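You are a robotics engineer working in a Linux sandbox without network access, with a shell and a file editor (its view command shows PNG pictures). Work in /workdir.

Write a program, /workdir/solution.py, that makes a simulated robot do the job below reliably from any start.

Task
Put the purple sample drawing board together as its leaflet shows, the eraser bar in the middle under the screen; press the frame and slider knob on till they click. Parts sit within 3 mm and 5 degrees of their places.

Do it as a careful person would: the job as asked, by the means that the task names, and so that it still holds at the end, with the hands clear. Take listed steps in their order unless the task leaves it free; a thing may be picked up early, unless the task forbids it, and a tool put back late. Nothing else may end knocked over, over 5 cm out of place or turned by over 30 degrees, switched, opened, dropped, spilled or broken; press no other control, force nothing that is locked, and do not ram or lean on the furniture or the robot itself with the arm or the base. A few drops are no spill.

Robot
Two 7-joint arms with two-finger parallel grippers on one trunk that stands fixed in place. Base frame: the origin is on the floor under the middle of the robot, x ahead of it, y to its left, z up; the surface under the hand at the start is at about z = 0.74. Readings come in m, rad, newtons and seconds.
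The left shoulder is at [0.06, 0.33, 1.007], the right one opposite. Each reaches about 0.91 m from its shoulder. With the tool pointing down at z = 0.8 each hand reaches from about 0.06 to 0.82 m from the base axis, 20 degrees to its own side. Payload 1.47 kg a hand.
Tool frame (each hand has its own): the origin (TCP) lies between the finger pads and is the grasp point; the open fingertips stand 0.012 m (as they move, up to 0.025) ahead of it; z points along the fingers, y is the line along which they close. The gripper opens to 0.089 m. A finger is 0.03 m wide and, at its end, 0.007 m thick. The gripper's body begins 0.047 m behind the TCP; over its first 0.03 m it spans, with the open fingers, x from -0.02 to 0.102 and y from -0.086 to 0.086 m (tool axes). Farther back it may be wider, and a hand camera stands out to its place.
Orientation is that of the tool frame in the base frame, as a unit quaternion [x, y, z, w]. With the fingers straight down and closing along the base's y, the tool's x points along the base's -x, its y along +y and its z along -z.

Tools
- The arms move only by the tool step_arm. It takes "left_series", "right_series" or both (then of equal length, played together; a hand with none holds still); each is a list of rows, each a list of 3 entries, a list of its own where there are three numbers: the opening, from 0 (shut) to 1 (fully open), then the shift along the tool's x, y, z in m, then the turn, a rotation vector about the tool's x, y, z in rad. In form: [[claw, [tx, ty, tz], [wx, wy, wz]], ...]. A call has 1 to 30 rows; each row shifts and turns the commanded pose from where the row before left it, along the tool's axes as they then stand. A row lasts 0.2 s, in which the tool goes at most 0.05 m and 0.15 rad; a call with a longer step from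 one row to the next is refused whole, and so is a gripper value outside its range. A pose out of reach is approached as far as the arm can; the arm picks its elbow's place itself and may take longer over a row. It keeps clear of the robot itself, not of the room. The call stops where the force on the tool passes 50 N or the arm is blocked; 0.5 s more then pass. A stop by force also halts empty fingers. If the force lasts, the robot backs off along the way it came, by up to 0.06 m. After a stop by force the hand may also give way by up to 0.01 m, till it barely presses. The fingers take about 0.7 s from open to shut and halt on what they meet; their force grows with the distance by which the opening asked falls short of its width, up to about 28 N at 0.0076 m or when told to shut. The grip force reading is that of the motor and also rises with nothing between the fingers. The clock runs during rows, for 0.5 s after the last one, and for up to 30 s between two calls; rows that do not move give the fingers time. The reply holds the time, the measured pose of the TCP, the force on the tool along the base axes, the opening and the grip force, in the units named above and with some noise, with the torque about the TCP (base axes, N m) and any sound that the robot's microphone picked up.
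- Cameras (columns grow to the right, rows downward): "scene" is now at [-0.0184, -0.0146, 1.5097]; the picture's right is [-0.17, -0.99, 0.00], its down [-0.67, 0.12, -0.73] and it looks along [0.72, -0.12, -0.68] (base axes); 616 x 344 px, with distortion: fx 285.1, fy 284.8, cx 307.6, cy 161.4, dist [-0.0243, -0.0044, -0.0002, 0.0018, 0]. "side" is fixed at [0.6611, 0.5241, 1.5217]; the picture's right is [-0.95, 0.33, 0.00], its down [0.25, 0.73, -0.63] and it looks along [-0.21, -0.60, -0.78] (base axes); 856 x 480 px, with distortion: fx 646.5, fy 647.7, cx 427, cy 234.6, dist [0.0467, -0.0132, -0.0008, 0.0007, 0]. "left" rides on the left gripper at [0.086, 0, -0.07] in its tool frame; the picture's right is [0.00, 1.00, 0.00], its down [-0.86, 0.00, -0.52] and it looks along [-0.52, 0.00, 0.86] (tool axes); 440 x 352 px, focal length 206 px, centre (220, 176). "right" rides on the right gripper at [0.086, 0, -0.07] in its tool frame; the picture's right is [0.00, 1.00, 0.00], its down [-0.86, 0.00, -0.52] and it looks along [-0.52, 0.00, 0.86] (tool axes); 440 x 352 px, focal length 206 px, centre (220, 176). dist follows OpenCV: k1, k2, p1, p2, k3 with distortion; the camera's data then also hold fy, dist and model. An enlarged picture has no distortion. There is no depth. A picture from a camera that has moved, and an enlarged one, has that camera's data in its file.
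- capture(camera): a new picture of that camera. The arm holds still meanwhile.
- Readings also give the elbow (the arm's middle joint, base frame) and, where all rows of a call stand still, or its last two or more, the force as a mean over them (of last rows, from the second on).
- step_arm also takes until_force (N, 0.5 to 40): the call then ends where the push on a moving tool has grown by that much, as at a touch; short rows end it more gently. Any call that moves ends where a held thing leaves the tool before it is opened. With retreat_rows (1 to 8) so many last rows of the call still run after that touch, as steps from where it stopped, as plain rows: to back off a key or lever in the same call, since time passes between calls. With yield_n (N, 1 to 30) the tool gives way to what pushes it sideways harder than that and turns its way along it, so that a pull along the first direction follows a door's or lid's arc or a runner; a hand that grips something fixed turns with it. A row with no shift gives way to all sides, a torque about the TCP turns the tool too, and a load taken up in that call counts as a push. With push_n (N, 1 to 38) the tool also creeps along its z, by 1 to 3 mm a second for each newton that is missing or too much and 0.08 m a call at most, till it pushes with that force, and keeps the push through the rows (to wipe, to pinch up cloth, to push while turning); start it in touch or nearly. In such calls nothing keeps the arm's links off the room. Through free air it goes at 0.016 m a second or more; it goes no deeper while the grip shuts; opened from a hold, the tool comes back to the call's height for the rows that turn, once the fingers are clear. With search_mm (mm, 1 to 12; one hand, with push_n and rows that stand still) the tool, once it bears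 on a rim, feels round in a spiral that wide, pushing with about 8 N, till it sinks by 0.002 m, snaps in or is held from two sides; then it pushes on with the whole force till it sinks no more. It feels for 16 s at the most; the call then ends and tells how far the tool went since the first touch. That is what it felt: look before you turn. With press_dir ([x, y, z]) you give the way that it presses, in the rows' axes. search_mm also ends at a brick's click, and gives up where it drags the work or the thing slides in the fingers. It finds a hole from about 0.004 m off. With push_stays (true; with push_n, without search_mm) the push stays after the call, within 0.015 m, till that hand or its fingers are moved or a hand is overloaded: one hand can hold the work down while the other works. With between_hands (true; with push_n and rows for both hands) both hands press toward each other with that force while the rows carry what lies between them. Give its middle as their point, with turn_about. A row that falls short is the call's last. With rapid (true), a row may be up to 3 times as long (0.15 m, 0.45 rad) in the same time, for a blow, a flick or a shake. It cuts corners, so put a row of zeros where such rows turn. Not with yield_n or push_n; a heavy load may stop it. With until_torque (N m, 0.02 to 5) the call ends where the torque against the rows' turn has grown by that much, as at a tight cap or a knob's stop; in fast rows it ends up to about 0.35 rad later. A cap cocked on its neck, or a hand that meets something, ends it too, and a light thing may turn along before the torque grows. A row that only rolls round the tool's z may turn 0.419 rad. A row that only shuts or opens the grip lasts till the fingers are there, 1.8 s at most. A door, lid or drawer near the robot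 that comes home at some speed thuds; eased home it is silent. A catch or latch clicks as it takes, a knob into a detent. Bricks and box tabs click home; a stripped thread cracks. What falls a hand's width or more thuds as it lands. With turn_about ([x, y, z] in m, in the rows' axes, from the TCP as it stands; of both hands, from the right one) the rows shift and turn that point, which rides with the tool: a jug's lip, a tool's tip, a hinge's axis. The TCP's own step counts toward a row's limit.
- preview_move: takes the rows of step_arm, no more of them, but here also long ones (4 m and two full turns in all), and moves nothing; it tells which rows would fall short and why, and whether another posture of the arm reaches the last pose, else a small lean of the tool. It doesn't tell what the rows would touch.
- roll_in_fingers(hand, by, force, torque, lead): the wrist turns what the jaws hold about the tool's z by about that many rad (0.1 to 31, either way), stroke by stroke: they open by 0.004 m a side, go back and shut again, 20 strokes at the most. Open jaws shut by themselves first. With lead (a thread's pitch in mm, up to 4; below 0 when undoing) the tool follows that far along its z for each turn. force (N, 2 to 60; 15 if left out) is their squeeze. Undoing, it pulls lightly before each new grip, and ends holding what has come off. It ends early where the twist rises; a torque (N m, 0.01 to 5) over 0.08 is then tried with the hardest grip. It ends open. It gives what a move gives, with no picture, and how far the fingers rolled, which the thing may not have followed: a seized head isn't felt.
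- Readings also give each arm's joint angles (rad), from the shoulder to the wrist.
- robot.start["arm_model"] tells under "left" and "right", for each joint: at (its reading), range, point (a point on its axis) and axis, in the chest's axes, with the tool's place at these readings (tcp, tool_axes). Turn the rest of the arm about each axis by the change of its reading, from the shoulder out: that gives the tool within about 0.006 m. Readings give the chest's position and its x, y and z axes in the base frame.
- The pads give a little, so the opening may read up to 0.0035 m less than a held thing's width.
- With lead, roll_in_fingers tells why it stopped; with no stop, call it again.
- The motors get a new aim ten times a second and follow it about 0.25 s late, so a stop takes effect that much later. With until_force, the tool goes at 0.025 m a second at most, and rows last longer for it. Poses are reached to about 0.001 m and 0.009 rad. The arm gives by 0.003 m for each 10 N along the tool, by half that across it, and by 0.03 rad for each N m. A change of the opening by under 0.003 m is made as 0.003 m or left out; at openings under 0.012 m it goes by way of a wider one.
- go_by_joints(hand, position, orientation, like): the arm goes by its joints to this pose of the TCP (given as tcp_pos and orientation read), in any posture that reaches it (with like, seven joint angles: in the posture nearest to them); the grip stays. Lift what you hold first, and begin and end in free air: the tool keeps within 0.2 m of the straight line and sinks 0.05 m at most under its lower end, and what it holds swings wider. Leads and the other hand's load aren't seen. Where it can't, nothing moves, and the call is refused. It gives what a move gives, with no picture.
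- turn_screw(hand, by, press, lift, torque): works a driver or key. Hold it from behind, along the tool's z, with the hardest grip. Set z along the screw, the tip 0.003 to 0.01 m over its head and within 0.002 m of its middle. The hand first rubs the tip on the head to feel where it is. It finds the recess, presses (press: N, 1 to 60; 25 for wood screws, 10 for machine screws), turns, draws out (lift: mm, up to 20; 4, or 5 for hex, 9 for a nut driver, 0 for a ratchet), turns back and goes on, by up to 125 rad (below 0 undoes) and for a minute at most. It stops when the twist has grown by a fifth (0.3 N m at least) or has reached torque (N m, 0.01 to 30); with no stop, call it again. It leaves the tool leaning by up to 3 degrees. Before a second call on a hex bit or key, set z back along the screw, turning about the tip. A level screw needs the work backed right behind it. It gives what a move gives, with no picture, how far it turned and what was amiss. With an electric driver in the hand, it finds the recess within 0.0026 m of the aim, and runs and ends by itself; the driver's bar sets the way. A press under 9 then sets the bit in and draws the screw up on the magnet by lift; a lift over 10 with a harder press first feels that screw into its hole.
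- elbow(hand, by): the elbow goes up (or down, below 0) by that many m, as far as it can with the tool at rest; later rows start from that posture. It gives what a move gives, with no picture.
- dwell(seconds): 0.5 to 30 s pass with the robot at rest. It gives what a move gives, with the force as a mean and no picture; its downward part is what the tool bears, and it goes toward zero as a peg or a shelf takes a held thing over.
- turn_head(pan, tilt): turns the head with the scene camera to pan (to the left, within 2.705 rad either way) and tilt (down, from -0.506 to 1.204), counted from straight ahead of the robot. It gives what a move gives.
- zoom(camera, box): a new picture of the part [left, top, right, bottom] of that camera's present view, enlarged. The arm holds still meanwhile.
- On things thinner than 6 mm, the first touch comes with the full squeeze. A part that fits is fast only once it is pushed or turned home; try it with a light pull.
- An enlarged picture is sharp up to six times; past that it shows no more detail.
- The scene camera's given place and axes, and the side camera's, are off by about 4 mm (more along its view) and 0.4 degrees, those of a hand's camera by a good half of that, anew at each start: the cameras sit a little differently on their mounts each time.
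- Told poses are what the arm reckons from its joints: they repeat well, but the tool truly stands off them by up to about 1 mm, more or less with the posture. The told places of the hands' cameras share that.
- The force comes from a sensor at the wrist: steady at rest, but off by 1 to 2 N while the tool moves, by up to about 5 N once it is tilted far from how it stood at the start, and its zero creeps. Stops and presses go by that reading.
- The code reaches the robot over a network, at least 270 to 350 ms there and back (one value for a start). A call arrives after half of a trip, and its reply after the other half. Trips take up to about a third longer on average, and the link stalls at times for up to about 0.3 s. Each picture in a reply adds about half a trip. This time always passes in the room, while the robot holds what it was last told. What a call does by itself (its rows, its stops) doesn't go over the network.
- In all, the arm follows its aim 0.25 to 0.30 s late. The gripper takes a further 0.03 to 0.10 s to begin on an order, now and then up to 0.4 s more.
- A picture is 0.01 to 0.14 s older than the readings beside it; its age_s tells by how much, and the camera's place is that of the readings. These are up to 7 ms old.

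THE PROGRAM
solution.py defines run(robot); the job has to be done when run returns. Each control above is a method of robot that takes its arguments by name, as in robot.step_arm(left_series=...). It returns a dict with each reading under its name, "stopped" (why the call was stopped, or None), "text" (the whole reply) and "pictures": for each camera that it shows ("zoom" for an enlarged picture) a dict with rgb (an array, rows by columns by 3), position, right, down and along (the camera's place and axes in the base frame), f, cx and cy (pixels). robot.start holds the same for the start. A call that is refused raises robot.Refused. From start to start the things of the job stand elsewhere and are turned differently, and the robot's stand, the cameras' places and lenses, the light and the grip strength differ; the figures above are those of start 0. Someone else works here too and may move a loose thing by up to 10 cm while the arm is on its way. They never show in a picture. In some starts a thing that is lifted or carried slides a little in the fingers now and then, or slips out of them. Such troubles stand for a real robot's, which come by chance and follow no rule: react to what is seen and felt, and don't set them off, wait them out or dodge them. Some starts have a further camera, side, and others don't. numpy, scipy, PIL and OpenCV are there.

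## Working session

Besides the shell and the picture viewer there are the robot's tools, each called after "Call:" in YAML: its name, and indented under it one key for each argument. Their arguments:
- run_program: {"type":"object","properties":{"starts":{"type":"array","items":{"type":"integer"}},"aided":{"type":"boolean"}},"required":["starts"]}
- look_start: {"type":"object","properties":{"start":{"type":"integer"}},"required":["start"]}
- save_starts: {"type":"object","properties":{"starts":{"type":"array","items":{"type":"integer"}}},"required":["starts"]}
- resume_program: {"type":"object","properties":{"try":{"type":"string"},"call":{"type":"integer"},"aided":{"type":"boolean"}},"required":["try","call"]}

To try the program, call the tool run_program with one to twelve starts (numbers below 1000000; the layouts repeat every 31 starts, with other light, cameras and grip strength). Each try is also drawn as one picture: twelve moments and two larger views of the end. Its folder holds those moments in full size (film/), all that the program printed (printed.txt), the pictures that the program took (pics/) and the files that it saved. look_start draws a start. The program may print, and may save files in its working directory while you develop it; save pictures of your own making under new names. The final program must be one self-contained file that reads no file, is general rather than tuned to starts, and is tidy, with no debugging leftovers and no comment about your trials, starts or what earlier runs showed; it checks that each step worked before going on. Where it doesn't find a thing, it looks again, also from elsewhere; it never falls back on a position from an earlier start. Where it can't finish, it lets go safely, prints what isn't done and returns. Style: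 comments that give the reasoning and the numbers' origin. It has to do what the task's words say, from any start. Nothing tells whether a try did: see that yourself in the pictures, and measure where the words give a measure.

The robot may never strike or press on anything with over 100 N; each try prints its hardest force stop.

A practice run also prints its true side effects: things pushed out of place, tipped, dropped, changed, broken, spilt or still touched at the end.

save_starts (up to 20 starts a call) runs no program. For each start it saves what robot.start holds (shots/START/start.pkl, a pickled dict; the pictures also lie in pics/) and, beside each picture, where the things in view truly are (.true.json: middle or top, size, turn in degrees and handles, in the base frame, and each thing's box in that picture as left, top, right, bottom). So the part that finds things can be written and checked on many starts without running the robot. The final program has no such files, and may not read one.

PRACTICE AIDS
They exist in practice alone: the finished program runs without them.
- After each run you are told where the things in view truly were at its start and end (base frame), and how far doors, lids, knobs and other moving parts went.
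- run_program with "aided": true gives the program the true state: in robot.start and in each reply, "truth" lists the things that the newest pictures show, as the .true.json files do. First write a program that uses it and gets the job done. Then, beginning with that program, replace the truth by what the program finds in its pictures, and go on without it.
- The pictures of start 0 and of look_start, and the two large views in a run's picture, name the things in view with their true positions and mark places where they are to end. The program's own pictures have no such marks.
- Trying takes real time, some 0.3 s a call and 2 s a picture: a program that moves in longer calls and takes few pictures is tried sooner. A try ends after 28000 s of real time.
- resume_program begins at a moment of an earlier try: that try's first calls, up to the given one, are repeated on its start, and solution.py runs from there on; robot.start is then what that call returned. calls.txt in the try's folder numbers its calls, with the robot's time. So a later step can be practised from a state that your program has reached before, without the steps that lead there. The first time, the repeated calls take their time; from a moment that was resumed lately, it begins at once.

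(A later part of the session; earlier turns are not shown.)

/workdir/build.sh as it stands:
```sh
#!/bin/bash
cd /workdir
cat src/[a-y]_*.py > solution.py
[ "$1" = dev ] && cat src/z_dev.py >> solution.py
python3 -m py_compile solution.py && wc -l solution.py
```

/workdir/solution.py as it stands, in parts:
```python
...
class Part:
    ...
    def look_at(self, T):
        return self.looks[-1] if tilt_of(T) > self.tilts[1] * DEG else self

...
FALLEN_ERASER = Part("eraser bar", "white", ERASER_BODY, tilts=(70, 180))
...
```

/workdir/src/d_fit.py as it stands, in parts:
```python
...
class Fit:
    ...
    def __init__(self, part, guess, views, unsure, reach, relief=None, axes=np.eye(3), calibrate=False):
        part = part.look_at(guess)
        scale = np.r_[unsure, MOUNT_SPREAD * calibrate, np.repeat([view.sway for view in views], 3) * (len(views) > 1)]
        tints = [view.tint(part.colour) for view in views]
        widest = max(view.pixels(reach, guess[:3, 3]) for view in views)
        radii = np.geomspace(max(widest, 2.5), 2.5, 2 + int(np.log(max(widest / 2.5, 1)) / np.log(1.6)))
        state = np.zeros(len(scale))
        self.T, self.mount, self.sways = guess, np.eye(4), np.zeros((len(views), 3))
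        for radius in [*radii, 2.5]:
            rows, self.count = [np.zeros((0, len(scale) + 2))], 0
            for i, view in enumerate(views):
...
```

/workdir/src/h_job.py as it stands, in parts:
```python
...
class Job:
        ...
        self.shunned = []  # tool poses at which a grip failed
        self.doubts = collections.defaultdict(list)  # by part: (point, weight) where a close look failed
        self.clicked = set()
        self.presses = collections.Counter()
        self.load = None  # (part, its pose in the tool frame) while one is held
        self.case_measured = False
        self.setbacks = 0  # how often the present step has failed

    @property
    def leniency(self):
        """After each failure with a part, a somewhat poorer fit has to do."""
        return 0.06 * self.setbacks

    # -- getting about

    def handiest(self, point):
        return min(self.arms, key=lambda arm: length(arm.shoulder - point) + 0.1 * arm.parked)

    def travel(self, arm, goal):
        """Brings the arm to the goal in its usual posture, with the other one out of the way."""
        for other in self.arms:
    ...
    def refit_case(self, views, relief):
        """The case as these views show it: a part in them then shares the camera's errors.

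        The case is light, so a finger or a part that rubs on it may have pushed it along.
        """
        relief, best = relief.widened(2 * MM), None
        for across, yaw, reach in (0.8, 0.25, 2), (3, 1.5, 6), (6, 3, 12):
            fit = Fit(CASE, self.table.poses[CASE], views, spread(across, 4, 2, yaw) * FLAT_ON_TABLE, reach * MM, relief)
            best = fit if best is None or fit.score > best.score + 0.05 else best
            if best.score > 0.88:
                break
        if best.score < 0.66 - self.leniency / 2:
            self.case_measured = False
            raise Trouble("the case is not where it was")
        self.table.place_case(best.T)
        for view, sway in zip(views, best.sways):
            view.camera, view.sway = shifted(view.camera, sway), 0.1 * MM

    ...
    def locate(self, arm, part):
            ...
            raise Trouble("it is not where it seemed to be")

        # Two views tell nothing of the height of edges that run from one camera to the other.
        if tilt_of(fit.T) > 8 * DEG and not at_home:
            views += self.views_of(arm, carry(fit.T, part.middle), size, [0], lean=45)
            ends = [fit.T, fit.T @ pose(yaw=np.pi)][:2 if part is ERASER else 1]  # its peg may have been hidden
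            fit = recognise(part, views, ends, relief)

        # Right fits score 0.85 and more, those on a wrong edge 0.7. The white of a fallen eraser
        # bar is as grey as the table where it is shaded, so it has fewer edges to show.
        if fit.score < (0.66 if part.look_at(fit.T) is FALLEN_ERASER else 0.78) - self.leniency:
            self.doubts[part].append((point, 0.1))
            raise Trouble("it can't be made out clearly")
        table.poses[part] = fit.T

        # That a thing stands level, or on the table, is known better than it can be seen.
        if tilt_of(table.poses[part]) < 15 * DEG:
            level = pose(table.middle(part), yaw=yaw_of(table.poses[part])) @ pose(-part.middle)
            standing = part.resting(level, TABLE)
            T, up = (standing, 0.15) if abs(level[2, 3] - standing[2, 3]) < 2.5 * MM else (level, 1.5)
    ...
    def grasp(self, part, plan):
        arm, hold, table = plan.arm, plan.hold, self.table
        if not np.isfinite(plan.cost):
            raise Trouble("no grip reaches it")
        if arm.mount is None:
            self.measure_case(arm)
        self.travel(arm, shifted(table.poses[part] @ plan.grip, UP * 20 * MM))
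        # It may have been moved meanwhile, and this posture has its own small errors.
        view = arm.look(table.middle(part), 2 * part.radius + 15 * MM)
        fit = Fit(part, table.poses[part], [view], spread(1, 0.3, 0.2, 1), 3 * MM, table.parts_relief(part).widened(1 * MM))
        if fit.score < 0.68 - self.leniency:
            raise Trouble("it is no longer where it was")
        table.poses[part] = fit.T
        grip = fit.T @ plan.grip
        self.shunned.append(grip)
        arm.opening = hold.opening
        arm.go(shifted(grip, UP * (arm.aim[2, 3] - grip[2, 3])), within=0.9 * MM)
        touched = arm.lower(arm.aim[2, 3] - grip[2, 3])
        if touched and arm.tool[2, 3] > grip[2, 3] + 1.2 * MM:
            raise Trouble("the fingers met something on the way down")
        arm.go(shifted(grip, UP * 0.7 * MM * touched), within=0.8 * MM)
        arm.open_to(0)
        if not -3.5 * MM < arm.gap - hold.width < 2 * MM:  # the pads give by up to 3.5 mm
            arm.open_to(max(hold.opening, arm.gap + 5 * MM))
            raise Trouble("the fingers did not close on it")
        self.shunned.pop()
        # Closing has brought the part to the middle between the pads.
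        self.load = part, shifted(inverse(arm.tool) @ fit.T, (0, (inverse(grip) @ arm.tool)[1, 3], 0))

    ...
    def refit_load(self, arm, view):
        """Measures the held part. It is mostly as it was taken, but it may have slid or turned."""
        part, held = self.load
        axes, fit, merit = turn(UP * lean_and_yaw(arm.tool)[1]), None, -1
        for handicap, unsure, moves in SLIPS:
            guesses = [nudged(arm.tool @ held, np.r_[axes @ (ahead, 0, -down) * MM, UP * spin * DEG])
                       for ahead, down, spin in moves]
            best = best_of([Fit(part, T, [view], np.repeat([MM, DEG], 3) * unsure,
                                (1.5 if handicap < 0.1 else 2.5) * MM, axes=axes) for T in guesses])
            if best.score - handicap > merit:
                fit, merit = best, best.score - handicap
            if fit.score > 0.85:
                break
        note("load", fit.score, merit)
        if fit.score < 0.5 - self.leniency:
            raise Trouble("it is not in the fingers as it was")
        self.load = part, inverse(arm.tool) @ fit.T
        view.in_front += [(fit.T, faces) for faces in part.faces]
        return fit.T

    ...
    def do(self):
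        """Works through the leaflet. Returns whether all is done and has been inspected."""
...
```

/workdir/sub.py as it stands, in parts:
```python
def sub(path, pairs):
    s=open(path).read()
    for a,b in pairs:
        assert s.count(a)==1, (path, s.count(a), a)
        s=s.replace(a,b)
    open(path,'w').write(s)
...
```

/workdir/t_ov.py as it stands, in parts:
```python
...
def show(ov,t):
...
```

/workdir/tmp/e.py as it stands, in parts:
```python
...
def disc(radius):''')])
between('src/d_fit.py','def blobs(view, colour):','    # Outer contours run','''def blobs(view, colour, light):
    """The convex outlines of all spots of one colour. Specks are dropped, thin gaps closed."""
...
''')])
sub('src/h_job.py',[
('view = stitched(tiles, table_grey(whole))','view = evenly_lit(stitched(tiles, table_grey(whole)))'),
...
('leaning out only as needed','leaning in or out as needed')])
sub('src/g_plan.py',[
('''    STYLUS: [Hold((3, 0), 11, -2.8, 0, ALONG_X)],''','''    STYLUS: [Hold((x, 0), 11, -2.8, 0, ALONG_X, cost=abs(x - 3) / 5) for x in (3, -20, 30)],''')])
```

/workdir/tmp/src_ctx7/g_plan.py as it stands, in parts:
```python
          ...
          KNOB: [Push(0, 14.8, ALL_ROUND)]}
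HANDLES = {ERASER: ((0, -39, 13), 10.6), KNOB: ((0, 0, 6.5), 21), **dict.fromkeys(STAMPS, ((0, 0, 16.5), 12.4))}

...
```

View /tmp/m1.jpg

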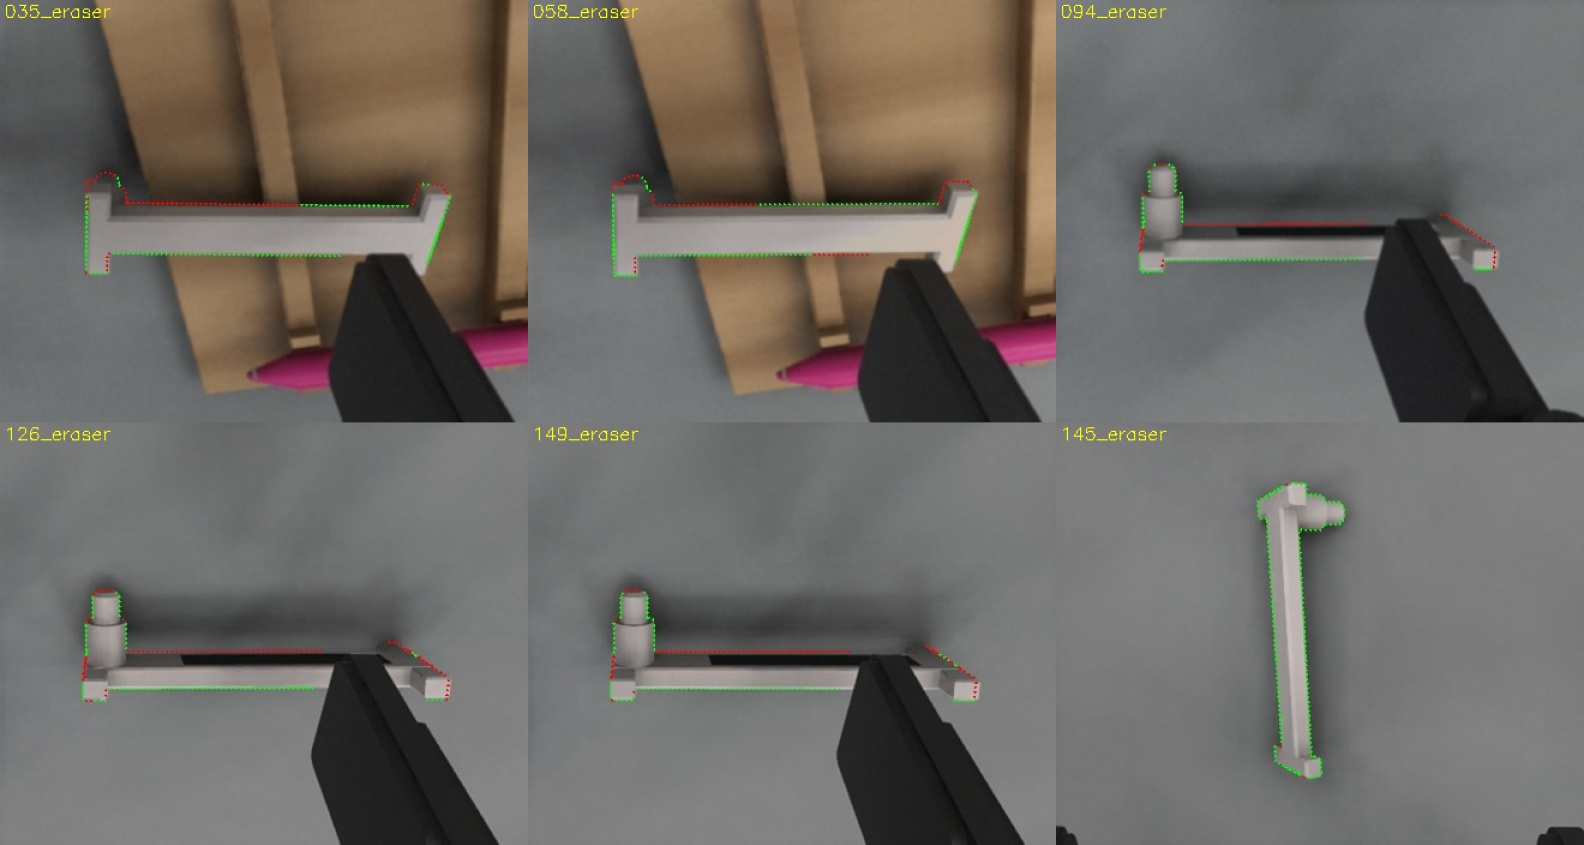

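```bash
cd /workdir && grep -n "leniency" src/*.py && python - <<'EOF'
from sub import *
sub('src/g_plan.py',[('((0, -39, 13), 10.6)','((0, -39, 17), 10.6)')])
sub('src/d_fit.py',[('        part = part.look_at(guess)\n','        part = self.look = part.look_at(guess)\n')])
sub('src/h_job.py',[('''    @property
    def leniency(self):
        """After each failure with a part, a somewhat poorer fit has to do."""
        return 0.06 * self.setbacks
''','''    def too_poor(self, fit, needed, leniency=0.06):
        """After each failure with a part, a somewhat poorer fit has to do.

        Where it is shaded, a fallen eraser bar is as grey as the table and shows no edge.
        """
        return fit.score < (needed - leniency * self.setbacks) * (0.7 if fit.look is FALLEN_ERASER else 1)
'''),
('best.score < 0.66 - self.leniency / 2','self.too_poor(best, 0.66, leniency=0.03)'),
('''        # Right fits score 0.85 and more, those on a wrong edge 0.7. The white of a fallen eraser
        # bar is as grey as the table where it is shaded, so it has fewer edges to show.
        if fit.score < (0.66 if part.look_at(fit.T) is FALLEN_ERASER else 0.78) - self.leniency:
''','''        if self.too_poor(fit, 0.78):  # right fits score 0.85 and more, those on a wrong edge 0.7
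'''),
('fit.score < 0.68 - self.leniency','self.too_poor(fit, 0.68)'),
('fit.score < 0.5 - self.leniency','self.too_poor(fit, 0.5)')])
EOF
./build.sh dev; cat dev_resume.py exp.py >> solution.py; python -c "import solution"; rm -f log.txt
```

```text
src/h_job.py:38:    def leniency(self):
src/h_job.py:193:        if best.score < 0.66 - self.leniency / 2:
src/h_job.py:251:        if fit.score < (0.66 if part.look_at(fit.T) is FALLEN_ERASER else 0.78) - self.leniency:
src/h_job.py:277:        if fit.score < 0.68 - self.leniency:
src/h_job.py:316:        if fit.score < 0.5 - self.leniency:
1893 solution.py
```

Call:
resume_program:
  try: "031_start49"
  call: 40

```text
start 49: the program ran to its end; ended at 275 s after 121 calls; force stops 0; side effects: none; picture: runs/035_start49/film.png
truly, at the start (base frame, m): drawing board case middle [0.552, 0.066, 0.75], turned -5.0 degrees; eraser bar middle [0.637, 0.39, 0.768], turned 157.0 degrees; screen panel middle [0.719, 0.358, 0.76], turned -89.0 degrees; round shape stamp middle [0.824, 0.369, 0.751], turned 140.0 degrees; square shape stamp middle [0.501, 0.242, 0.751], turned -34.0 degrees; triangle shape stamp middle [0.74, 0.04, 0.751], turned -23.0 degrees; drawing stylus middle [0.557, 0.354, 0.761], turned -89.0 degrees; screen frame middle [0.599, -0.167, 0.748], turned 132.0 degrees; slider knob middle [0.692, 0.217, 0.747], turned -39.0 degrees; capital a sign letter middle [0.575, 0.495, 0.765], turned 170.0 degrees; capital h sign letter middle [0.56, 0.58, 0.765], turned -78.0 degrees; parts rest middle [0.649, 0.356, 0.75], turned -89.0 degrees; capital h sign letter middle [0.66, 0.47, 0.765], turned -82.0 degrees; capital b sign letter middle [0.645, 0.545, 0.765], turned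 -110.0 degrees; capital t sign letter middle [0.555, 0.67, 0.765], turned -125.0 degrees; capital p sign letter middle [0.73, 0.535, 0.765], turned -165.0 degrees
truly, at the end (base frame, m): drawing board case middle [0.552, 0.066, 0.75], turned -5.0 degrees; eraser bar middle [0.55, 0.053, 0.757], turned -5.0 degrees; screen panel middle [0.719, 0.358, 0.76], turned -89.0 degrees; round shape stamp middle [0.824, 0.369, 0.751], turned 140.0 degrees; square shape stamp middle [0.501, 0.242, 0.751], turned -34.0 degrees; triangle shape stamp middle [0.74, 0.04, 0.751], turned -23.0 degrees; drawing stylus middle [0.558, 0.354, 0.761], turned -89.0 degrees; screen frame middle [0.599, -0.167, 0.748], turned 132.0 degrees; slider knob middle [0.692, 0.217, 0.747], turned -39.0 degrees; pink birthday box front wall middle [0.318, -0.61, 0.741], turned to -0.0 degrees (shut 90.0, open 0.0); pink birthday box left front ear middle [0.318, -0.503, 0.741], turned to -0.0 degrees (shut 90.0, open 0.0); pink birthday box wall top middle [0.289, -0.61, 0.741], turned to -0.0 degrees (shut 90.0, open 0.0); pink birthday box inner wall middle [0.261, -0.61, 0.741], turned to -0.0 degrees (shut 90.0, open 0.0); pink birthday box middle [0.411, -0.61, 0.741], turned -90.0 degrees; pink birthday box left side middle [0.41, -0.503, 0.741], turned to -0.0 degrees (shut 90.0, open 0.0); pink birthday box right front ear middle [0.318, -0.717, 0.741], turned to -0.0 degrees (shut 90.0, open 0.0)
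truly, parts that move: pink birthday box front wall turns from 90 (shut) to 0 (open) degrees: -0 at the start, -0 to -0 on the way, -0 at the end; pink birthday box left front ear turns from 90 (shut) to 0 (open) degrees: -0 at the start, -0 to -0 on the way, -0 at the end; pink birthday box wall top turns from 90 (shut) to 0 (open) degrees: -0 at the start, -0 to -0 on the way, -0 at the end; pink birthday box inner wall turns from 90 (shut) to 0 (open) degrees: -0 at the start, -0 to -0 on the way, -0 at the end; pink birthday box left side turns from 90 (shut) to 0 (open) degrees: -0 at the start, -0 to -0 on the way, -0 at the end; pink birthday box right front ear turns from 90 (shut) to 0 (open) degrees: -0 at the start, -0 to -0 on the way, -0 at the end
installed
```

```bash
cd /workdir; ./build.sh dev; cat summ.py t_moves.py
```

```text
1893 solution.py
import sys,re,glob
for d in sys.argv[1:]:
    L=open(d+'/log.txt').read().split('\n'); o=d.split('/')[-1]+':'
    for l in L:
        m=re.match(r'\[(\d+)\] +(.*)',l)
        if not m:
            if l.strip(): o+='\n   !'+l[:150]
            continue
        n,t=m.groups()
        if t.startswith('install'): o+=f"\n  [{n}]{t.split()[1][:6]}"
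        elif t.startswith('plan'): w=t.split(); o+=' plan none' if w[1]=='none' else f" {w[1][0]}h{w[3]}p{w[5]}r{w[7]}c{w[9]}{'>' if w[11]=='True' else ''}".replace('r0c','c').replace('r-0c','c')
        elif t.startswith('down'): o+=' v'+t.split()[-1]
        elif t.startswith('searched'): o+=' S'+t.split()[-1]
        elif t.startswith('aside'): w=t.split(); o+=f" ({float(w[1]):.1f},{float(w[3]):.1f})" if float(w[1])<20 else ''
        elif t.startswith('TROUBLE'): o+=f" [{n}]!{t[8:].split(';')[0].replace('stopped in row','row').replace('the held thing left the tool','SLIP')[:70]}"
        elif 'heard' in t: o+=' *'+t.split('heard: ')[1][:12]+'@'+re.search(r'F \[.*?, .*?, (.*?)\]',t)[1]
        elif t.startswith(('slider','search ','inspect')): o+=' '+t.split(' t=')[0]
        elif t.startswith('mounts'): o+=f"\n  calls {n} real {t.split()[-1]}"
    print(o)
import sys,glob,re,numpy as np
for run in sorted(sum([glob.glob(a) for a in sys.argv[1:]],[])):
    try: L=open(run+'/log.txt').read().split('\n')
    except: continue
    prev=None; why=''
    for l in L:
        if 'TROUBLE' in l: why=l.split('TROUBLE')[1][:75]
        if 'sighted' in l:
            d=eval(l[l.index('{'):])
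            if prev and why:
                mv={k:(prev.get(k),v) for k,v in d.items() if k not in prev or (np.hypot(*np.subtract(v[:2],prev[k][:2]))>12 and np.hypot(*np.subtract(v[:2],d['cas'][:2]))>(0 if k in('cas',) or 'left the tool' in why and k==cur else 125))}
                print(run[5:],why,'|',cur,mv); why=''
            prev=d
        m=re.search(r'\] install (\w{3})',l)
        if m: cur=m[1]
        elif prev is None: cur=''
```

Call:
run_program:
  starts: [131,132,133,134,135,136,137,138,139,140,141,142]

```text
start 131: the program ran to its end; ended at 672 s after 430 calls; force stops 0; side effects: none; picture: runs/036_start131/film.png
truly, at the start (base frame, m): drawing board case middle [0.527, 0.036, 0.75], turned -169.0 degrees; eraser bar middle [0.379, 0.258, 0.752], turned 133.0 degrees; screen panel middle [0.605, 0.297, 0.76], turned -81.0 degrees; round shape stamp middle [0.714, -0.183, 0.751], turned 171.0 degrees; square shape stamp middle [0.731, 0.06, 0.751], turned 45.0 degrees; triangle shape stamp middle [0.726, -0.027, 0.751], turned 175.0 degrees; drawing stylus middle [0.446, 0.271, 0.761], turned -81.0 degrees; screen frame middle [0.576, -0.178, 0.748], turned -35.0 degrees; slider knob middle [0.755, -0.127, 0.747], turned -103.0 degrees; pink birthday box left side middle [0.411, -0.553, 0.741], turned to -0.0 degrees (shut 90.0, open 0.0); pink birthday box left front ear middle [0.318, -0.553, 0.741], turned to -0.0 degrees (shut 90.0, open 0.0); ring case middle [0.44, -0.445, 0.753], turned -80.0 degrees; pink birthday box middle [0.411, -0.66, 0.741], turned -90.0 degrees; pink birthday box left back ear middle [0.502, -0.553, 0.741], turned to 0.0 degrees (shut 90.0, open 0.0); pink birthday box front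 wall middle [0.318, -0.66, 0.741], turned to -0.0 degrees (shut 90.0, open 0.0); pink birthday box wall top middle [0.289, -0.66, 0.741], turned to -0.0 degrees (shut 90.0, open 0.0)
truly, at the end (base frame, m): drawing board case middle [0.529, 0.036, 0.75], turned -168.0 degrees; eraser bar middle [0.525, 0.048, 0.757], turned -168.0 degrees; screen panel middle [0.53, 0.028, 0.756], turned 12.0 degrees; round shape stamp middle [0.615, 0.091, 0.764], turned 107.0 degrees; square shape stamp middle [0.622, 0.057, 0.764], turned 11.0 degrees; triangle shape stamp middle [0.629, 0.02, 0.764], turned -168.0 degrees; drawing stylus middle [0.434, 0.018, 0.761], turned -78.0 degrees; screen frame middle [0.53, 0.028, 0.761], turned 12.0 degrees; slider knob middle [0.517, 0.086, 0.769], turned -5.0 degrees; pink birthday box left front ear middle [0.318, -0.553, 0.741], turned to -0.0 degrees (shut 90.0, open 0.0); pink birthday box left side middle [0.411, -0.553, 0.741], turned to -0.0 degrees (shut 90.0, open 0.0); pink birthday box front wall middle [0.318, -0.66, 0.741], turned to -0.0 degrees (shut 90.0, open 0.0); pink birthday box wall top middle [0.289, -0.66, 0.741], turned to -0.0 degrees (shut 90.0, open 0.0); pink birthday box inner wall middle [0.261, -0.66, 0.741], turned to -0.0 degrees (shut 90.0, open 0.0); pink birthday box middle [0.411, -0.66, 0.741], turned -90.0 degrees; ring case middle [0.44, -0.445, 0.753], turned -80.0 degrees
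truly, parts that move: pink birthday box left side turns from 90 (shut) to 0 (open) degrees: -0 at the start, -0 to -0 on the way, -0 at the end; pink birthday box left front ear turns from 90 (shut) to 0 (open) degrees: -0 at the start, -0 to -0 on the way, -0 at the end; pink birthday box left back ear turns from 90 (shut) to 0 (open) degrees: 0 at the start, 0 to 0 on the way, 0 at the end; pink birthday box front wall turns from 90 (shut) to 0 (open) degrees: -0 at the start, -0 to -0 on the way, -0 at the end; pink birthday box wall top turns from 90 (shut) to 0 (open) degrees: -0 at the start, -0 to -0 on the way, -0 at the end; pink birthday box inner wall turns from 90 (shut) to 0 (open) degrees: -0 at the start, -0 to -0 on the way, -0 at the end; pink birthday box left lid wing turns from 90 (shut) to 0 (open) degrees: 0 at the start, 0 to 0 on the way, 0 at the end
The drawing board is put together.

start 132: the program ran to its end; ended at 778 s after 475 calls; force stops 0; side effects: none; picture: runs/036_start132/film.png
truly, at the start (base frame, m): drawing board case middle [0.494, -0.039, 0.75], turned 13.0 degrees; eraser bar middle [0.622, 0.208, 0.763], turned -7.0 degrees; screen panel middle [0.722, 0.166, 0.76], turned -84.0 degrees; round shape stamp middle [0.748, 0.039, 0.751], turned -72.0 degrees; square shape stamp middle [0.732, -0.05, 0.751], turned -92.0 degrees; triangle shape stamp middle [0.454, 0.092, 0.751], turned -161.0 degrees; drawing stylus middle [0.562, 0.151, 0.761], turned -84.0 degrees; screen frame middle [0.69, -0.295, 0.748], turned 23.0 degrees; slider knob middle [0.712, -0.099, 0.747], turned 130.0 degrees; parts rest middle [0.653, 0.16, 0.75], turned -84.0 degrees; capital a sign letter middle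 [0.575, 0.395, 0.765], turned 170.0 degrees; capital h sign letter middle [0.66, 0.37, 0.765], turned -82.0 degrees; ring case middle [0.44, -0.495, 0.753], turned -80.0 degrees; capital h sign letter middle [0.56, 0.48, 0.765], turned -78.0 degrees
truly, at the end (base frame, m): drawing board case middle [0.491, -0.039, 0.75], turned 13.0 degrees; eraser bar middle [0.494, -0.052, 0.757], turned 13.0 degrees; screen panel middle [0.49, -0.031, 0.756], turned 13.0 degrees; round shape stamp middle [0.406, -0.095, 0.764], turned -151.0 degrees; square shape stamp middle [0.398, -0.062, 0.764], turned -77.0 degrees; triangle shape stamp middle [0.388, -0.031, 0.764], turned 133.0 degrees; drawing stylus middle [0.586, -0.019, 0.76], turned 103.0 degrees; screen frame middle [0.489, -0.031, 0.761], turned 13.0 degrees; slider knob middle [0.503, -0.09, 0.769], turned -143.0 degrees; pink birthday box left front ear middle [0.318, -0.603, 0.741], turned to -0.0 degrees (shut 90.0, open 0.0); pink birthday box left side middle [0.411, -0.603, 0.741], turned to -0.0 degrees (shut 90.0, open 0.0); ring case middle [0.44, -0.495, 0.753], turned -80.0 degrees; pink birthday box front wall middle [0.318, -0.71, 0.741], turned to -0.0 degrees (shut 90.0, open 0.0); pink birthday box wall top middle [0.289, -0.71, 0.741], turned to -0.0 degrees (shut 90.0, open 0.0); pink birthday box inner wall middle [0.261, -0.71, 0.741], turned to -0.0 degrees (shut 90.0, open 0.0); pink birthday box middle [0.411, -0.71, 0.741], turned -90.0 degrees
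truly, parts that move: pink birthday box left front ear turns from 90 (shut) to 0 (open) degrees: -0 at the start, -0 to -0 on the way, -0 at the end; pink birthday box left side turns from 90 (shut) to 0 (open) degrees: -0 at the start, -0 to -0 on the way, -0 at the end; pink birthday box front wall turns from 90 (shut) to 0 (open) degrees: -0 at the start, -0 to -0 on the way, -0 at the end; pink birthday box wall top turns from 90 (shut) to 0 (open) degrees: -0 at the start, -0 to -0 on the way, -0 at the end; pink birthday box inner wall turns from 90 (shut) to 0 (open) degrees: -0 at the start, -0 to -0 on the way, -0 at the end; pink birthday box left back ear turns from 90 (shut) to 0 (open) degrees: 0 at the start, 0 to 0 on the way, 0 at the end; pink birthday box left lid wing turns from 90 (shut) to 0 (open) degrees: 0 at the start, 0 to 0 on the way, 0 at the end
screen: stopped in row 14 (left hand): the held thing left the tool; the commanded pose is now the measured one
The drawing board is put together.

start 133: the program ran to its end; ended at 729 s after 442 calls; force stops 0; side effects: none; picture: runs/036_start133/film.png
truly, at the start (base frame, m): drawing board case middle [0.523, -0.064, 0.75], turned 175.0 degrees; eraser bar middle [0.565, 0.249, 0.767], turned 171.0 degrees; screen panel middle [0.676, 0.197, 0.76], turned -97.0 degrees; round shape stamp middle [0.617, -0.18, 0.751], turned -10.0 degrees; square shape stamp middle [0.643, 0.084, 0.751], turned -157.0 degrees; triangle shape stamp middle [0.708, -0.068, 0.751], turned -24.0 degrees; drawing stylus middle [0.515, 0.216, 0.761], turned -97.0 degrees; screen frame middle [0.581, -0.337, 0.748], turned -60.0 degrees; slider knob middle [0.738, -0.135, 0.747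], turned -145.0 degrees; ring case middle [0.44, -0.545, 0.753], turned -80.0 degrees; parts rest middle [0.606, 0.205, 0.75], turned -97.0 degrees; capital a sign letter middle [0.575, 0.345, 0.765], turned 170.0 degrees
truly, at the end (base frame, m): drawing board case middle [0.524, -0.065, 0.75], turned 175.0 degrees; eraser bar middle [0.524, -0.053, 0.757], turned 175.0 degrees; screen panel middle [0.523, -0.073, 0.756], turned -5.0 degrees; round shape stamp middle [0.623, -0.038, 0.764], turned -104.0 degrees; square shape stamp middle [0.62, -0.072, 0.764], turned 175.0 degrees; triangle shape stamp middle [0.62, -0.104, 0.764], turned -65.0 degrees; drawing stylus middle [0.429, -0.056, 0.76], turned -94.0 degrees; screen frame middle [0.523, -0.073, 0.761], turned -5.0 degrees; slider knob middle [0.528, -0.014, 0.769], turned -76.0 degrees; ring case middle [0.44, -0.545, 0.753], turned -80.0 degrees; pink birthday box left front ear middle [0.318, -0.653, 0.741], turned to -0.0 degrees (shut 90.0, open 0.0); pink birthday box left side middle [0.411, -0.653, 0.741], turned to -0.0 degrees (shut 90.0, open 0.0); pink birthday box left back ear middle [0.502, -0.653, 0.741], turned to 0.0 degrees (shut 90.0, open 0.0); pink birthday box front wall middle [0.318, -0.76, 0.741], turned to -0.0 degrees (shut 90.0, open 0.0); capital r sign letter middle [0.55, 0.62, 0.765], turned -30.0 degrees; pink birthday box wall top middle [0.289, -0.76, 0.741], turned to -0.0 degrees (shut 90.0, open 0.0)
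truly, parts that move: pink birthday box left front ear turns from 90 (shut) to 0 (open) degrees: -0 at the start, -0 to -0 on the way, -0 at the end; pink birthday box left side turns from 90 (shut) to 0 (open) degrees: -0 at the start, -0 to -0 on the way, -0 at the end; pink birthday box left back ear turns from 90 (shut) to 0 (open) degrees: 0 at the start, 0 to 0 on the way, 0 at the end; pink birthday box front wall turns from 90 (shut) to 0 (open) degrees: -0 at the start, -0 to -0 on the way, -0 at the end; pink birthday box wall top turns from 90 (shut) to 0 (open) degrees: -0 at the start, -0 to -0 on the way, -0 at the end; pink birthday box inner wall turns from 90 (shut) to 0 (open) degrees: -0 at the start, -0 to -0 on the way, -0 at the end; pink birthday box left lid wing turns from 90 (shut) to 0 (open) degrees: 0 at the start, 0 to 0 on the way, 0 at the end
The drawing board is put together.

start 134: the program ran to its end; ended at 708 s after 448 calls; force stops 0; side effects: none; picture: runs/036_start134/film.png
truly, at the start (base frame, m): drawing board case middle [0.589, -0.064, 0.75], turned -90.0 degrees; eraser bar middle [0.638, 0.144, 0.768], turned -13.0 degrees; screen panel middle [0.699, 0.149, 0.76], turned -98.0 degrees; round shape stamp middle [0.694, -0.041, 0.751], turned -117.0 degrees; square shape stamp middle [0.487, -0.078, 0.751], turned -94.0 degrees; triangle shape stamp middle [0.745, 0.005, 0.751], turned 142.0 degrees; drawing stylus middle [0.539, 0.171, 0.761], turned -98.0 degrees; screen frame middle [0.643, -0.323, 0.748], turned -56.0 degrees; slider knob middle [0.711, -0.127, 0.747], turned 1.0 degrees; capital a sign letter middle [0.575, 0.295, 0.765], turned 170.0 degrees; capital h sign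 letter middle [0.56, 0.38, 0.765], turned -78.0 degrees; parts rest middle [0.63, 0.159, 0.75], turned -98.0 degrees; capital h sign letter middle [0.66, 0.27, 0.765], turned -82.0 degrees; capital b sign letter middle [0.645, 0.345, 0.765], turned -110.0 degrees; capital t sign letter middle [0.555, 0.47, 0.765], turned -125.0 degrees
truly, at the end (base frame, m): drawing board case middle [0.589, -0.064, 0.75], turned -90.0 degrees; eraser bar middle [0.575, -0.065, 0.757], turned -90.0 degrees; screen panel middle [0.596, -0.065, 0.756], turned -90.0 degrees; round shape stamp middle [0.552, 0.032, 0.764], turned -117.0 degrees; square shape stamp middle [0.587, 0.032, 0.764], turned -90.0 degrees; triangle shape stamp middle [0.619, 0.029, 0.764], turned 150.0 degrees; drawing stylus middle [0.587, -0.161, 0.761], turned 0.0 degrees; screen frame middle [0.596, -0.064, 0.761], turned 90.0 degrees; slider knob middle [0.536, -0.065, 0.769], turned -15.0 degrees; ring case middle [0.44, -0.595, 0.753], turned -80.0 degrees; pink birthday box left front ear middle [0.318, -0.703, 0.741], turned to -0.0 degrees (shut 90.0, open 0.0); pink birthday box left side middle [0.411, -0.703, 0.741], turned to -0.0 degrees (shut 90.0, open 0.0); capital r sign letter middle [0.55, 0.57, 0.765], turned -30.0 degrees; capital t sign letter middle [0.555, 0.47, 0.765], turned -125.0 degrees; pink birthday box left back ear middle [0.502, -0.703, 0.741], turned to 0.0 degrees (shut 90.0, open 0.0); capital y sign letter middle [0.555, 0.67, 0.765], turned 10.0 degrees
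truly, parts that move: pink birthday box left front ear turns from 90 (shut) to 0 (open) degrees: -0 at the start, -0 to -0 on the way, -0 at the end; pink birthday box left side turns from 90 (shut) to 0 (open) degrees: -0 at the start, -0 to -0 on the way, -0 at the end; pink birthday box left back ear turns from 90 (shut) to 0 (open) degrees: 0 at the start, 0 to 0 on the way, 0 at the end; pink birthday box front wall turns from 90 (shut) to 0 (open) degrees: -0 at the start, -0 to -0 on the way, -0 at the end; pink birthday box wall top turns from 90 (shut) to 0 (open) degrees: -0 at the start, -0 to -0 on the way, -0 at the end; pink birthday box left lid wing turns from 90 (shut) to 0 (open) degrees: 0 at the start, 0 to 0 on the way, 0 at the end
frame: it is no longer where it was
The drawing board is put together.

start 135: the program ran to its end; ended at 655 s after 429 calls; force stops 0; side effects: none; picture: runs/036_start135/film.png
truly, at the start (base frame, m): drawing board case middle [0.529, -0.016, 0.75], turned 164.0 degrees; eraser bar middle [0.483, 0.168, 0.752], turned -28.0 degrees; screen panel middle [0.728, 0.258, 0.76], turned -88.0 degrees; round shape stamp middle [0.75, -0.048, 0.751], turned -58.0 degrees; square shape stamp middle [0.695, 0.101, 0.751], turned -86.0 degrees; triangle shape stamp middle [0.745, 0.077, 0.751], turned -149.0 degrees; drawing stylus middle [0.567, 0.251, 0.761], turned -88.0 degrees; screen frame middle [0.618, -0.334, 0.748], turned 89.0 degrees; slider knob middle [0.679, -0.222, 0.747], turned 159.0 degrees; capital a sign letter middle [0.575, 0.395, 0.765], turned 170.0 degrees; capital h sign letter middle [0.56, 0.48, 0.765], turned -78.0 degrees; capital h sign letter middle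 [0.66, 0.37, 0.765], turned -82.0 degrees; parts rest middle [0.658, 0.255, 0.75], turned -88.0 degrees; capital b sign letter middle [0.645, 0.445, 0.765], turned -110.0 degrees; capital t sign letter middle [0.555, 0.57, 0.765], turned -125.0 degrees; capital p sign letter middle [0.73, 0.435, 0.765], turned -165.0 degrees
truly, at the end (base frame, m): drawing board case middle [0.532, -0.017, 0.75], turned 164.0 degrees; eraser bar middle [0.534, -0.005, 0.757], turned 165.0 degrees; screen panel middle [0.53, -0.024, 0.756], turned -16.0 degrees; round shape stamp middle [0.634, -0.008, 0.764], turned -88.0 degrees; square shape stamp middle [0.624, -0.042, 0.764], turned -16.0 degrees; triangle shape stamp middle [0.614, -0.078, 0.764], turned 164.0 degrees; drawing stylus middle [0.439, 0.01, 0.76], turned -106.0 degrees; screen frame middle [0.53, -0.025, 0.761], turned -16.0 degrees; slider knob middle [0.545, 0.033, 0.769], turned 143.0 degrees; pink birthday box left front ear middle [0.318, -0.603, 0.741], turned to -0.0 degrees (shut 90.0, open 0.0); pink birthday box left side middle [0.41, -0.603, 0.741], turned to -0.0 degrees (shut 90.0, open 0.0); ring case middle [0.44, -0.495, 0.753], turned -80.0 degrees; pink birthday box front wall middle [0.318, -0.71, 0.741], turned to -0.0 degrees (shut 90.0, open 0.0); pink birthday box wall top middle [0.289, -0.71, 0.741], turned to -0.0 degrees (shut 90.0, open 0.0); pink birthday box inner wall middle [0.261, -0.71, 0.741], turned to -0.0 degrees (shut 90.0, open 0.0); pink birthday box middle [0.41, -0.71, 0.741], turned -90.0 degrees
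truly, parts that move: pink birthday box left front ear turns from 90 (shut) to 0 (open) degrees: -0 at the start, -0 to -0 on the way, -0 at the end; pink birthday box left side turns from 90 (shut) to 0 (open) degrees: -0 at the start, -0 to -0 on the way, -0 at the end; pink birthday box front wall turns from 90 (shut) to 0 (open) degrees: -0 at the start, -0 to -0 on the way, -0 at the end; pink birthday box wall top turns from 90 (shut) to 0 (open) degrees: -0 at the start, -0 to -0 on the way, -0 at the end; pink birthday box inner wall turns from 90 (shut) to 0 (open) degrees: -0 at the start, -0 to -0 on the way, -0 at the end; pink birthday box left lid wing turns from 90 (shut) to 0 (open) degrees: 0 at the start, 0 to 0 on the way, 0 at the end; pink birthday box left back ear turns from 90 (shut) to 0 (open) degrees: 0 at the start, 0 to 0 on the way, 0 at the end
The drawing board is put together.

start 136: the program ran to its end; ended at 778 s after 482 calls; force stops 0; side effects: none; picture: runs/036_start136/film.png
truly, at the start (base frame, m): drawing board case middle [0.578, -0.106, 0.75], turned 39.0 degrees; eraser bar middle [0.642, 0.151, 0.768], turned -5.0 degrees; screen panel middle [0.754, 0.12, 0.76], turned -95.0 degrees; round shape stamp middle [0.742, -0.274, 0.751], turned -170.0 degrees; square shape stamp middle [0.523, 0.055, 0.751], turned 113.0 degrees; triangle shape stamp middle [0.74, -0.324, 0.751], turned -122.0 degrees; drawing stylus middle [0.594, 0.134, 0.761], turned -95.0 degrees; screen frame middle [0.589, -0.317, 0.748], turned 9.0 degrees; slider knob middle [0.811, -0.272, 0.747], turned 136.0 degrees; pink birthday box left front ear middle [0.368, -0.703, 0.741], turned to -0.0 degrees (shut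 90.0, open 0.0); ring case middle [0.49, -0.595, 0.753], turned -80.0 degrees; pink birthday box left side middle [0.461, -0.703, 0.741], turned to -0.0 degrees (shut 90.0, open 0.0); pink birthday box wall top middle [0.339, -0.81, 0.741], turned to -0.0 degrees (shut 90.0, open 0.0); pink birthday box front wall middle [0.368, -0.81, 0.741], turned to -0.0 degrees (shut 90.0, open 0.0); pink birthday box inner wall middle [0.311, -0.81, 0.741], turned to -0.0 degrees (shut 90.0, open 0.0); capital a sign letter middle [0.625, 0.295, 0.765], turned 170.0 degrees
truly, at the end (base frame, m): drawing board case middle [0.576, -0.108, 0.75], turned 39.0 degrees; eraser bar middle [0.584, -0.118, 0.757], turned 39.0 degrees; screen panel middle [0.571, -0.101, 0.756], turned 39.0 degrees; round shape stamp middle [0.524, -0.196, 0.764], turned -146.0 degrees; square shape stamp middle [0.502, -0.168, 0.764], turned 38.0 degrees; triangle shape stamp middle [0.484, -0.141, 0.764], turned -81.0 degrees; drawing stylus middle [0.651, -0.048, 0.76], turned 129.0 degrees; screen frame middle [0.571, -0.101, 0.761], turned 39.0 degrees; slider knob middle [0.608, -0.148, 0.769], turned 56.0 degrees; ring case middle [0.49, -0.595, 0.753], turned -80.0 degrees; pink birthday box left front ear middle [0.368, -0.703, 0.741], turned to -0.0 degrees (shut 90.0, open 0.0); pink birthday box left side middle [0.461, -0.703, 0.741], turned to -0.0 degrees (shut 90.0, open 0.0); capital r sign letter middle [0.6, 0.57, 0.765], turned -30.0 degrees; pink birthday box wall top middle [0.339, -0.81, 0.741], turned to -0.0 degrees (shut 90.0, open 0.0); pink birthday box inner wall middle [0.311, -0.81, 0.741], turned to -0.0 degrees (shut 90.0, open 0.0); pink birthday box front wall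 middle [0.368, -0.81, 0.741], turned to -0.0 degrees (shut 90.0, open 0.0)
truly, parts that move: pink birthday box left front ear turns from 90 (shut) to 0 (open) degrees: -0 at the start, -0 to -0 on the way, -0 at the end; pink birthday box left side turns from 90 (shut) to 0 (open) degrees: -0 at the start, -0 to -0 on the way, -0 at the end; pink birthday box wall top turns from 90 (shut) to 0 (open) degrees: -0 at the start, -0 to -0 on the way, -0 at the end; pink birthday box front wall turns from 90 (shut) to 0 (open) degrees: -0 at the start, -0 to -0 on the way, -0 at the end; pink birthday box inner wall turns from 90 (shut) to 0 (open) degrees: -0 at the start, -0 to -0 on the way, -0 at the end; pink birthday box left back ear turns from 90 (shut) to 0 (open) degrees: 0 at the start, 0 to 0 on the way, 0 at the end; pink birthday box left lid wing turns from 90 (shut) to 0 (open) degrees: 0 at the start, 0 to 0 on the way, 0 at the end
frame: it is no longer where it was
stylus: the fingers met something on the way down
The drawing board is put together.

start 137: the program ran to its end; ended at 564 s after 343 calls; force stops 0; side effects: none; picture: runs/036_start137/film.png
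truly, at the start (base frame, m): drawing board case middle [0.508, -0.01, 0.75], turned 149.0 degrees; eraser bar middle [0.613, 0.177, 0.766], turned 162.0 degrees; screen panel middle [0.693, 0.222, 0.76], turned -88.0 degrees; round shape stamp middle [0.681, -0.066, 0.751], turned -35.0 degrees; square shape stamp middle [0.71, 0.117, 0.751], turned 137.0 degrees; triangle shape stamp middle [0.49, 0.328, 0.751], turned -27.0 degrees; drawing stylus middle [0.531, 0.217, 0.761], turned -88.0 degrees; screen frame middle [0.564, -0.308, 0.748], turned 79.0 degrees; slider knob middle [0.642, -0.184, 0.747], turned 143.0 degrees; parts rest middle [0.623, 0.22, 0.75], turned -88.0 degrees; capital a sign letter middle [0.575, 0.395, 0.765], turned 170.0 degrees; capital h sign letter middle [0.66, 0.37, 0.765], turned -82.0 degrees; capital h sign letter middle [0.56, 0.48, 0.765], turned -78.0 degrees; capital b sign letter middle [0.645, 0.445, 0.765], turned -110.0 degrees; capital p sign letter middle [0.73, 0.435, 0.765], turned -165.0 degrees; capital t sign letter middle [0.555, 0.57, 0.765], turned -125.0 degrees
truly, at the end (base frame, m): drawing board case middle [0.509, -0.01, 0.75], turned 149.0 degrees; eraser bar middle [0.516, 0.001, 0.757], turned 149.0 degrees; screen panel middle [0.504, -0.017, 0.756], turned -31.0 degrees; round shape stamp middle [0.609, -0.029, 0.764], turned 38.0 degrees; square shape stamp middle [0.591, -0.059, 0.764], turned 59.0 degrees; triangle shape stamp middle [0.577, -0.088, 0.764], turned -91.0 degrees; drawing stylus middle [0.531, 0.217, 0.761], turned -88.0 degrees; screen frame middle [0.505, -0.092, 0.764], turned -24.0 degrees; slider knob middle [0.642, -0.184, 0.747], turned 143.0 degrees; pink birthday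 box left front ear middle [0.318, -0.603, 0.741], turned to -0.0 degrees (shut 90.0, open 0.0); pink birthday box left side middle [0.411, -0.603, 0.741], turned to -0.0 degrees (shut 90.0, open 0.0); ring case middle [0.44, -0.495, 0.753], turned -80.0 degrees; pink birthday box front wall middle [0.318, -0.71, 0.741], turned to -0.0 degrees (shut 90.0, open 0.0); pink birthday box wall top middle [0.289, -0.71, 0.741], turned to -0.0 degrees (shut 90.0, open 0.0); pink birthday box inner wall middle [0.261, -0.71, 0.741], turned to -0.0 degrees (shut 90.0, open 0.0); pink birthday box middle [0.411, -0.71, 0.741], turned -90.0 degrees
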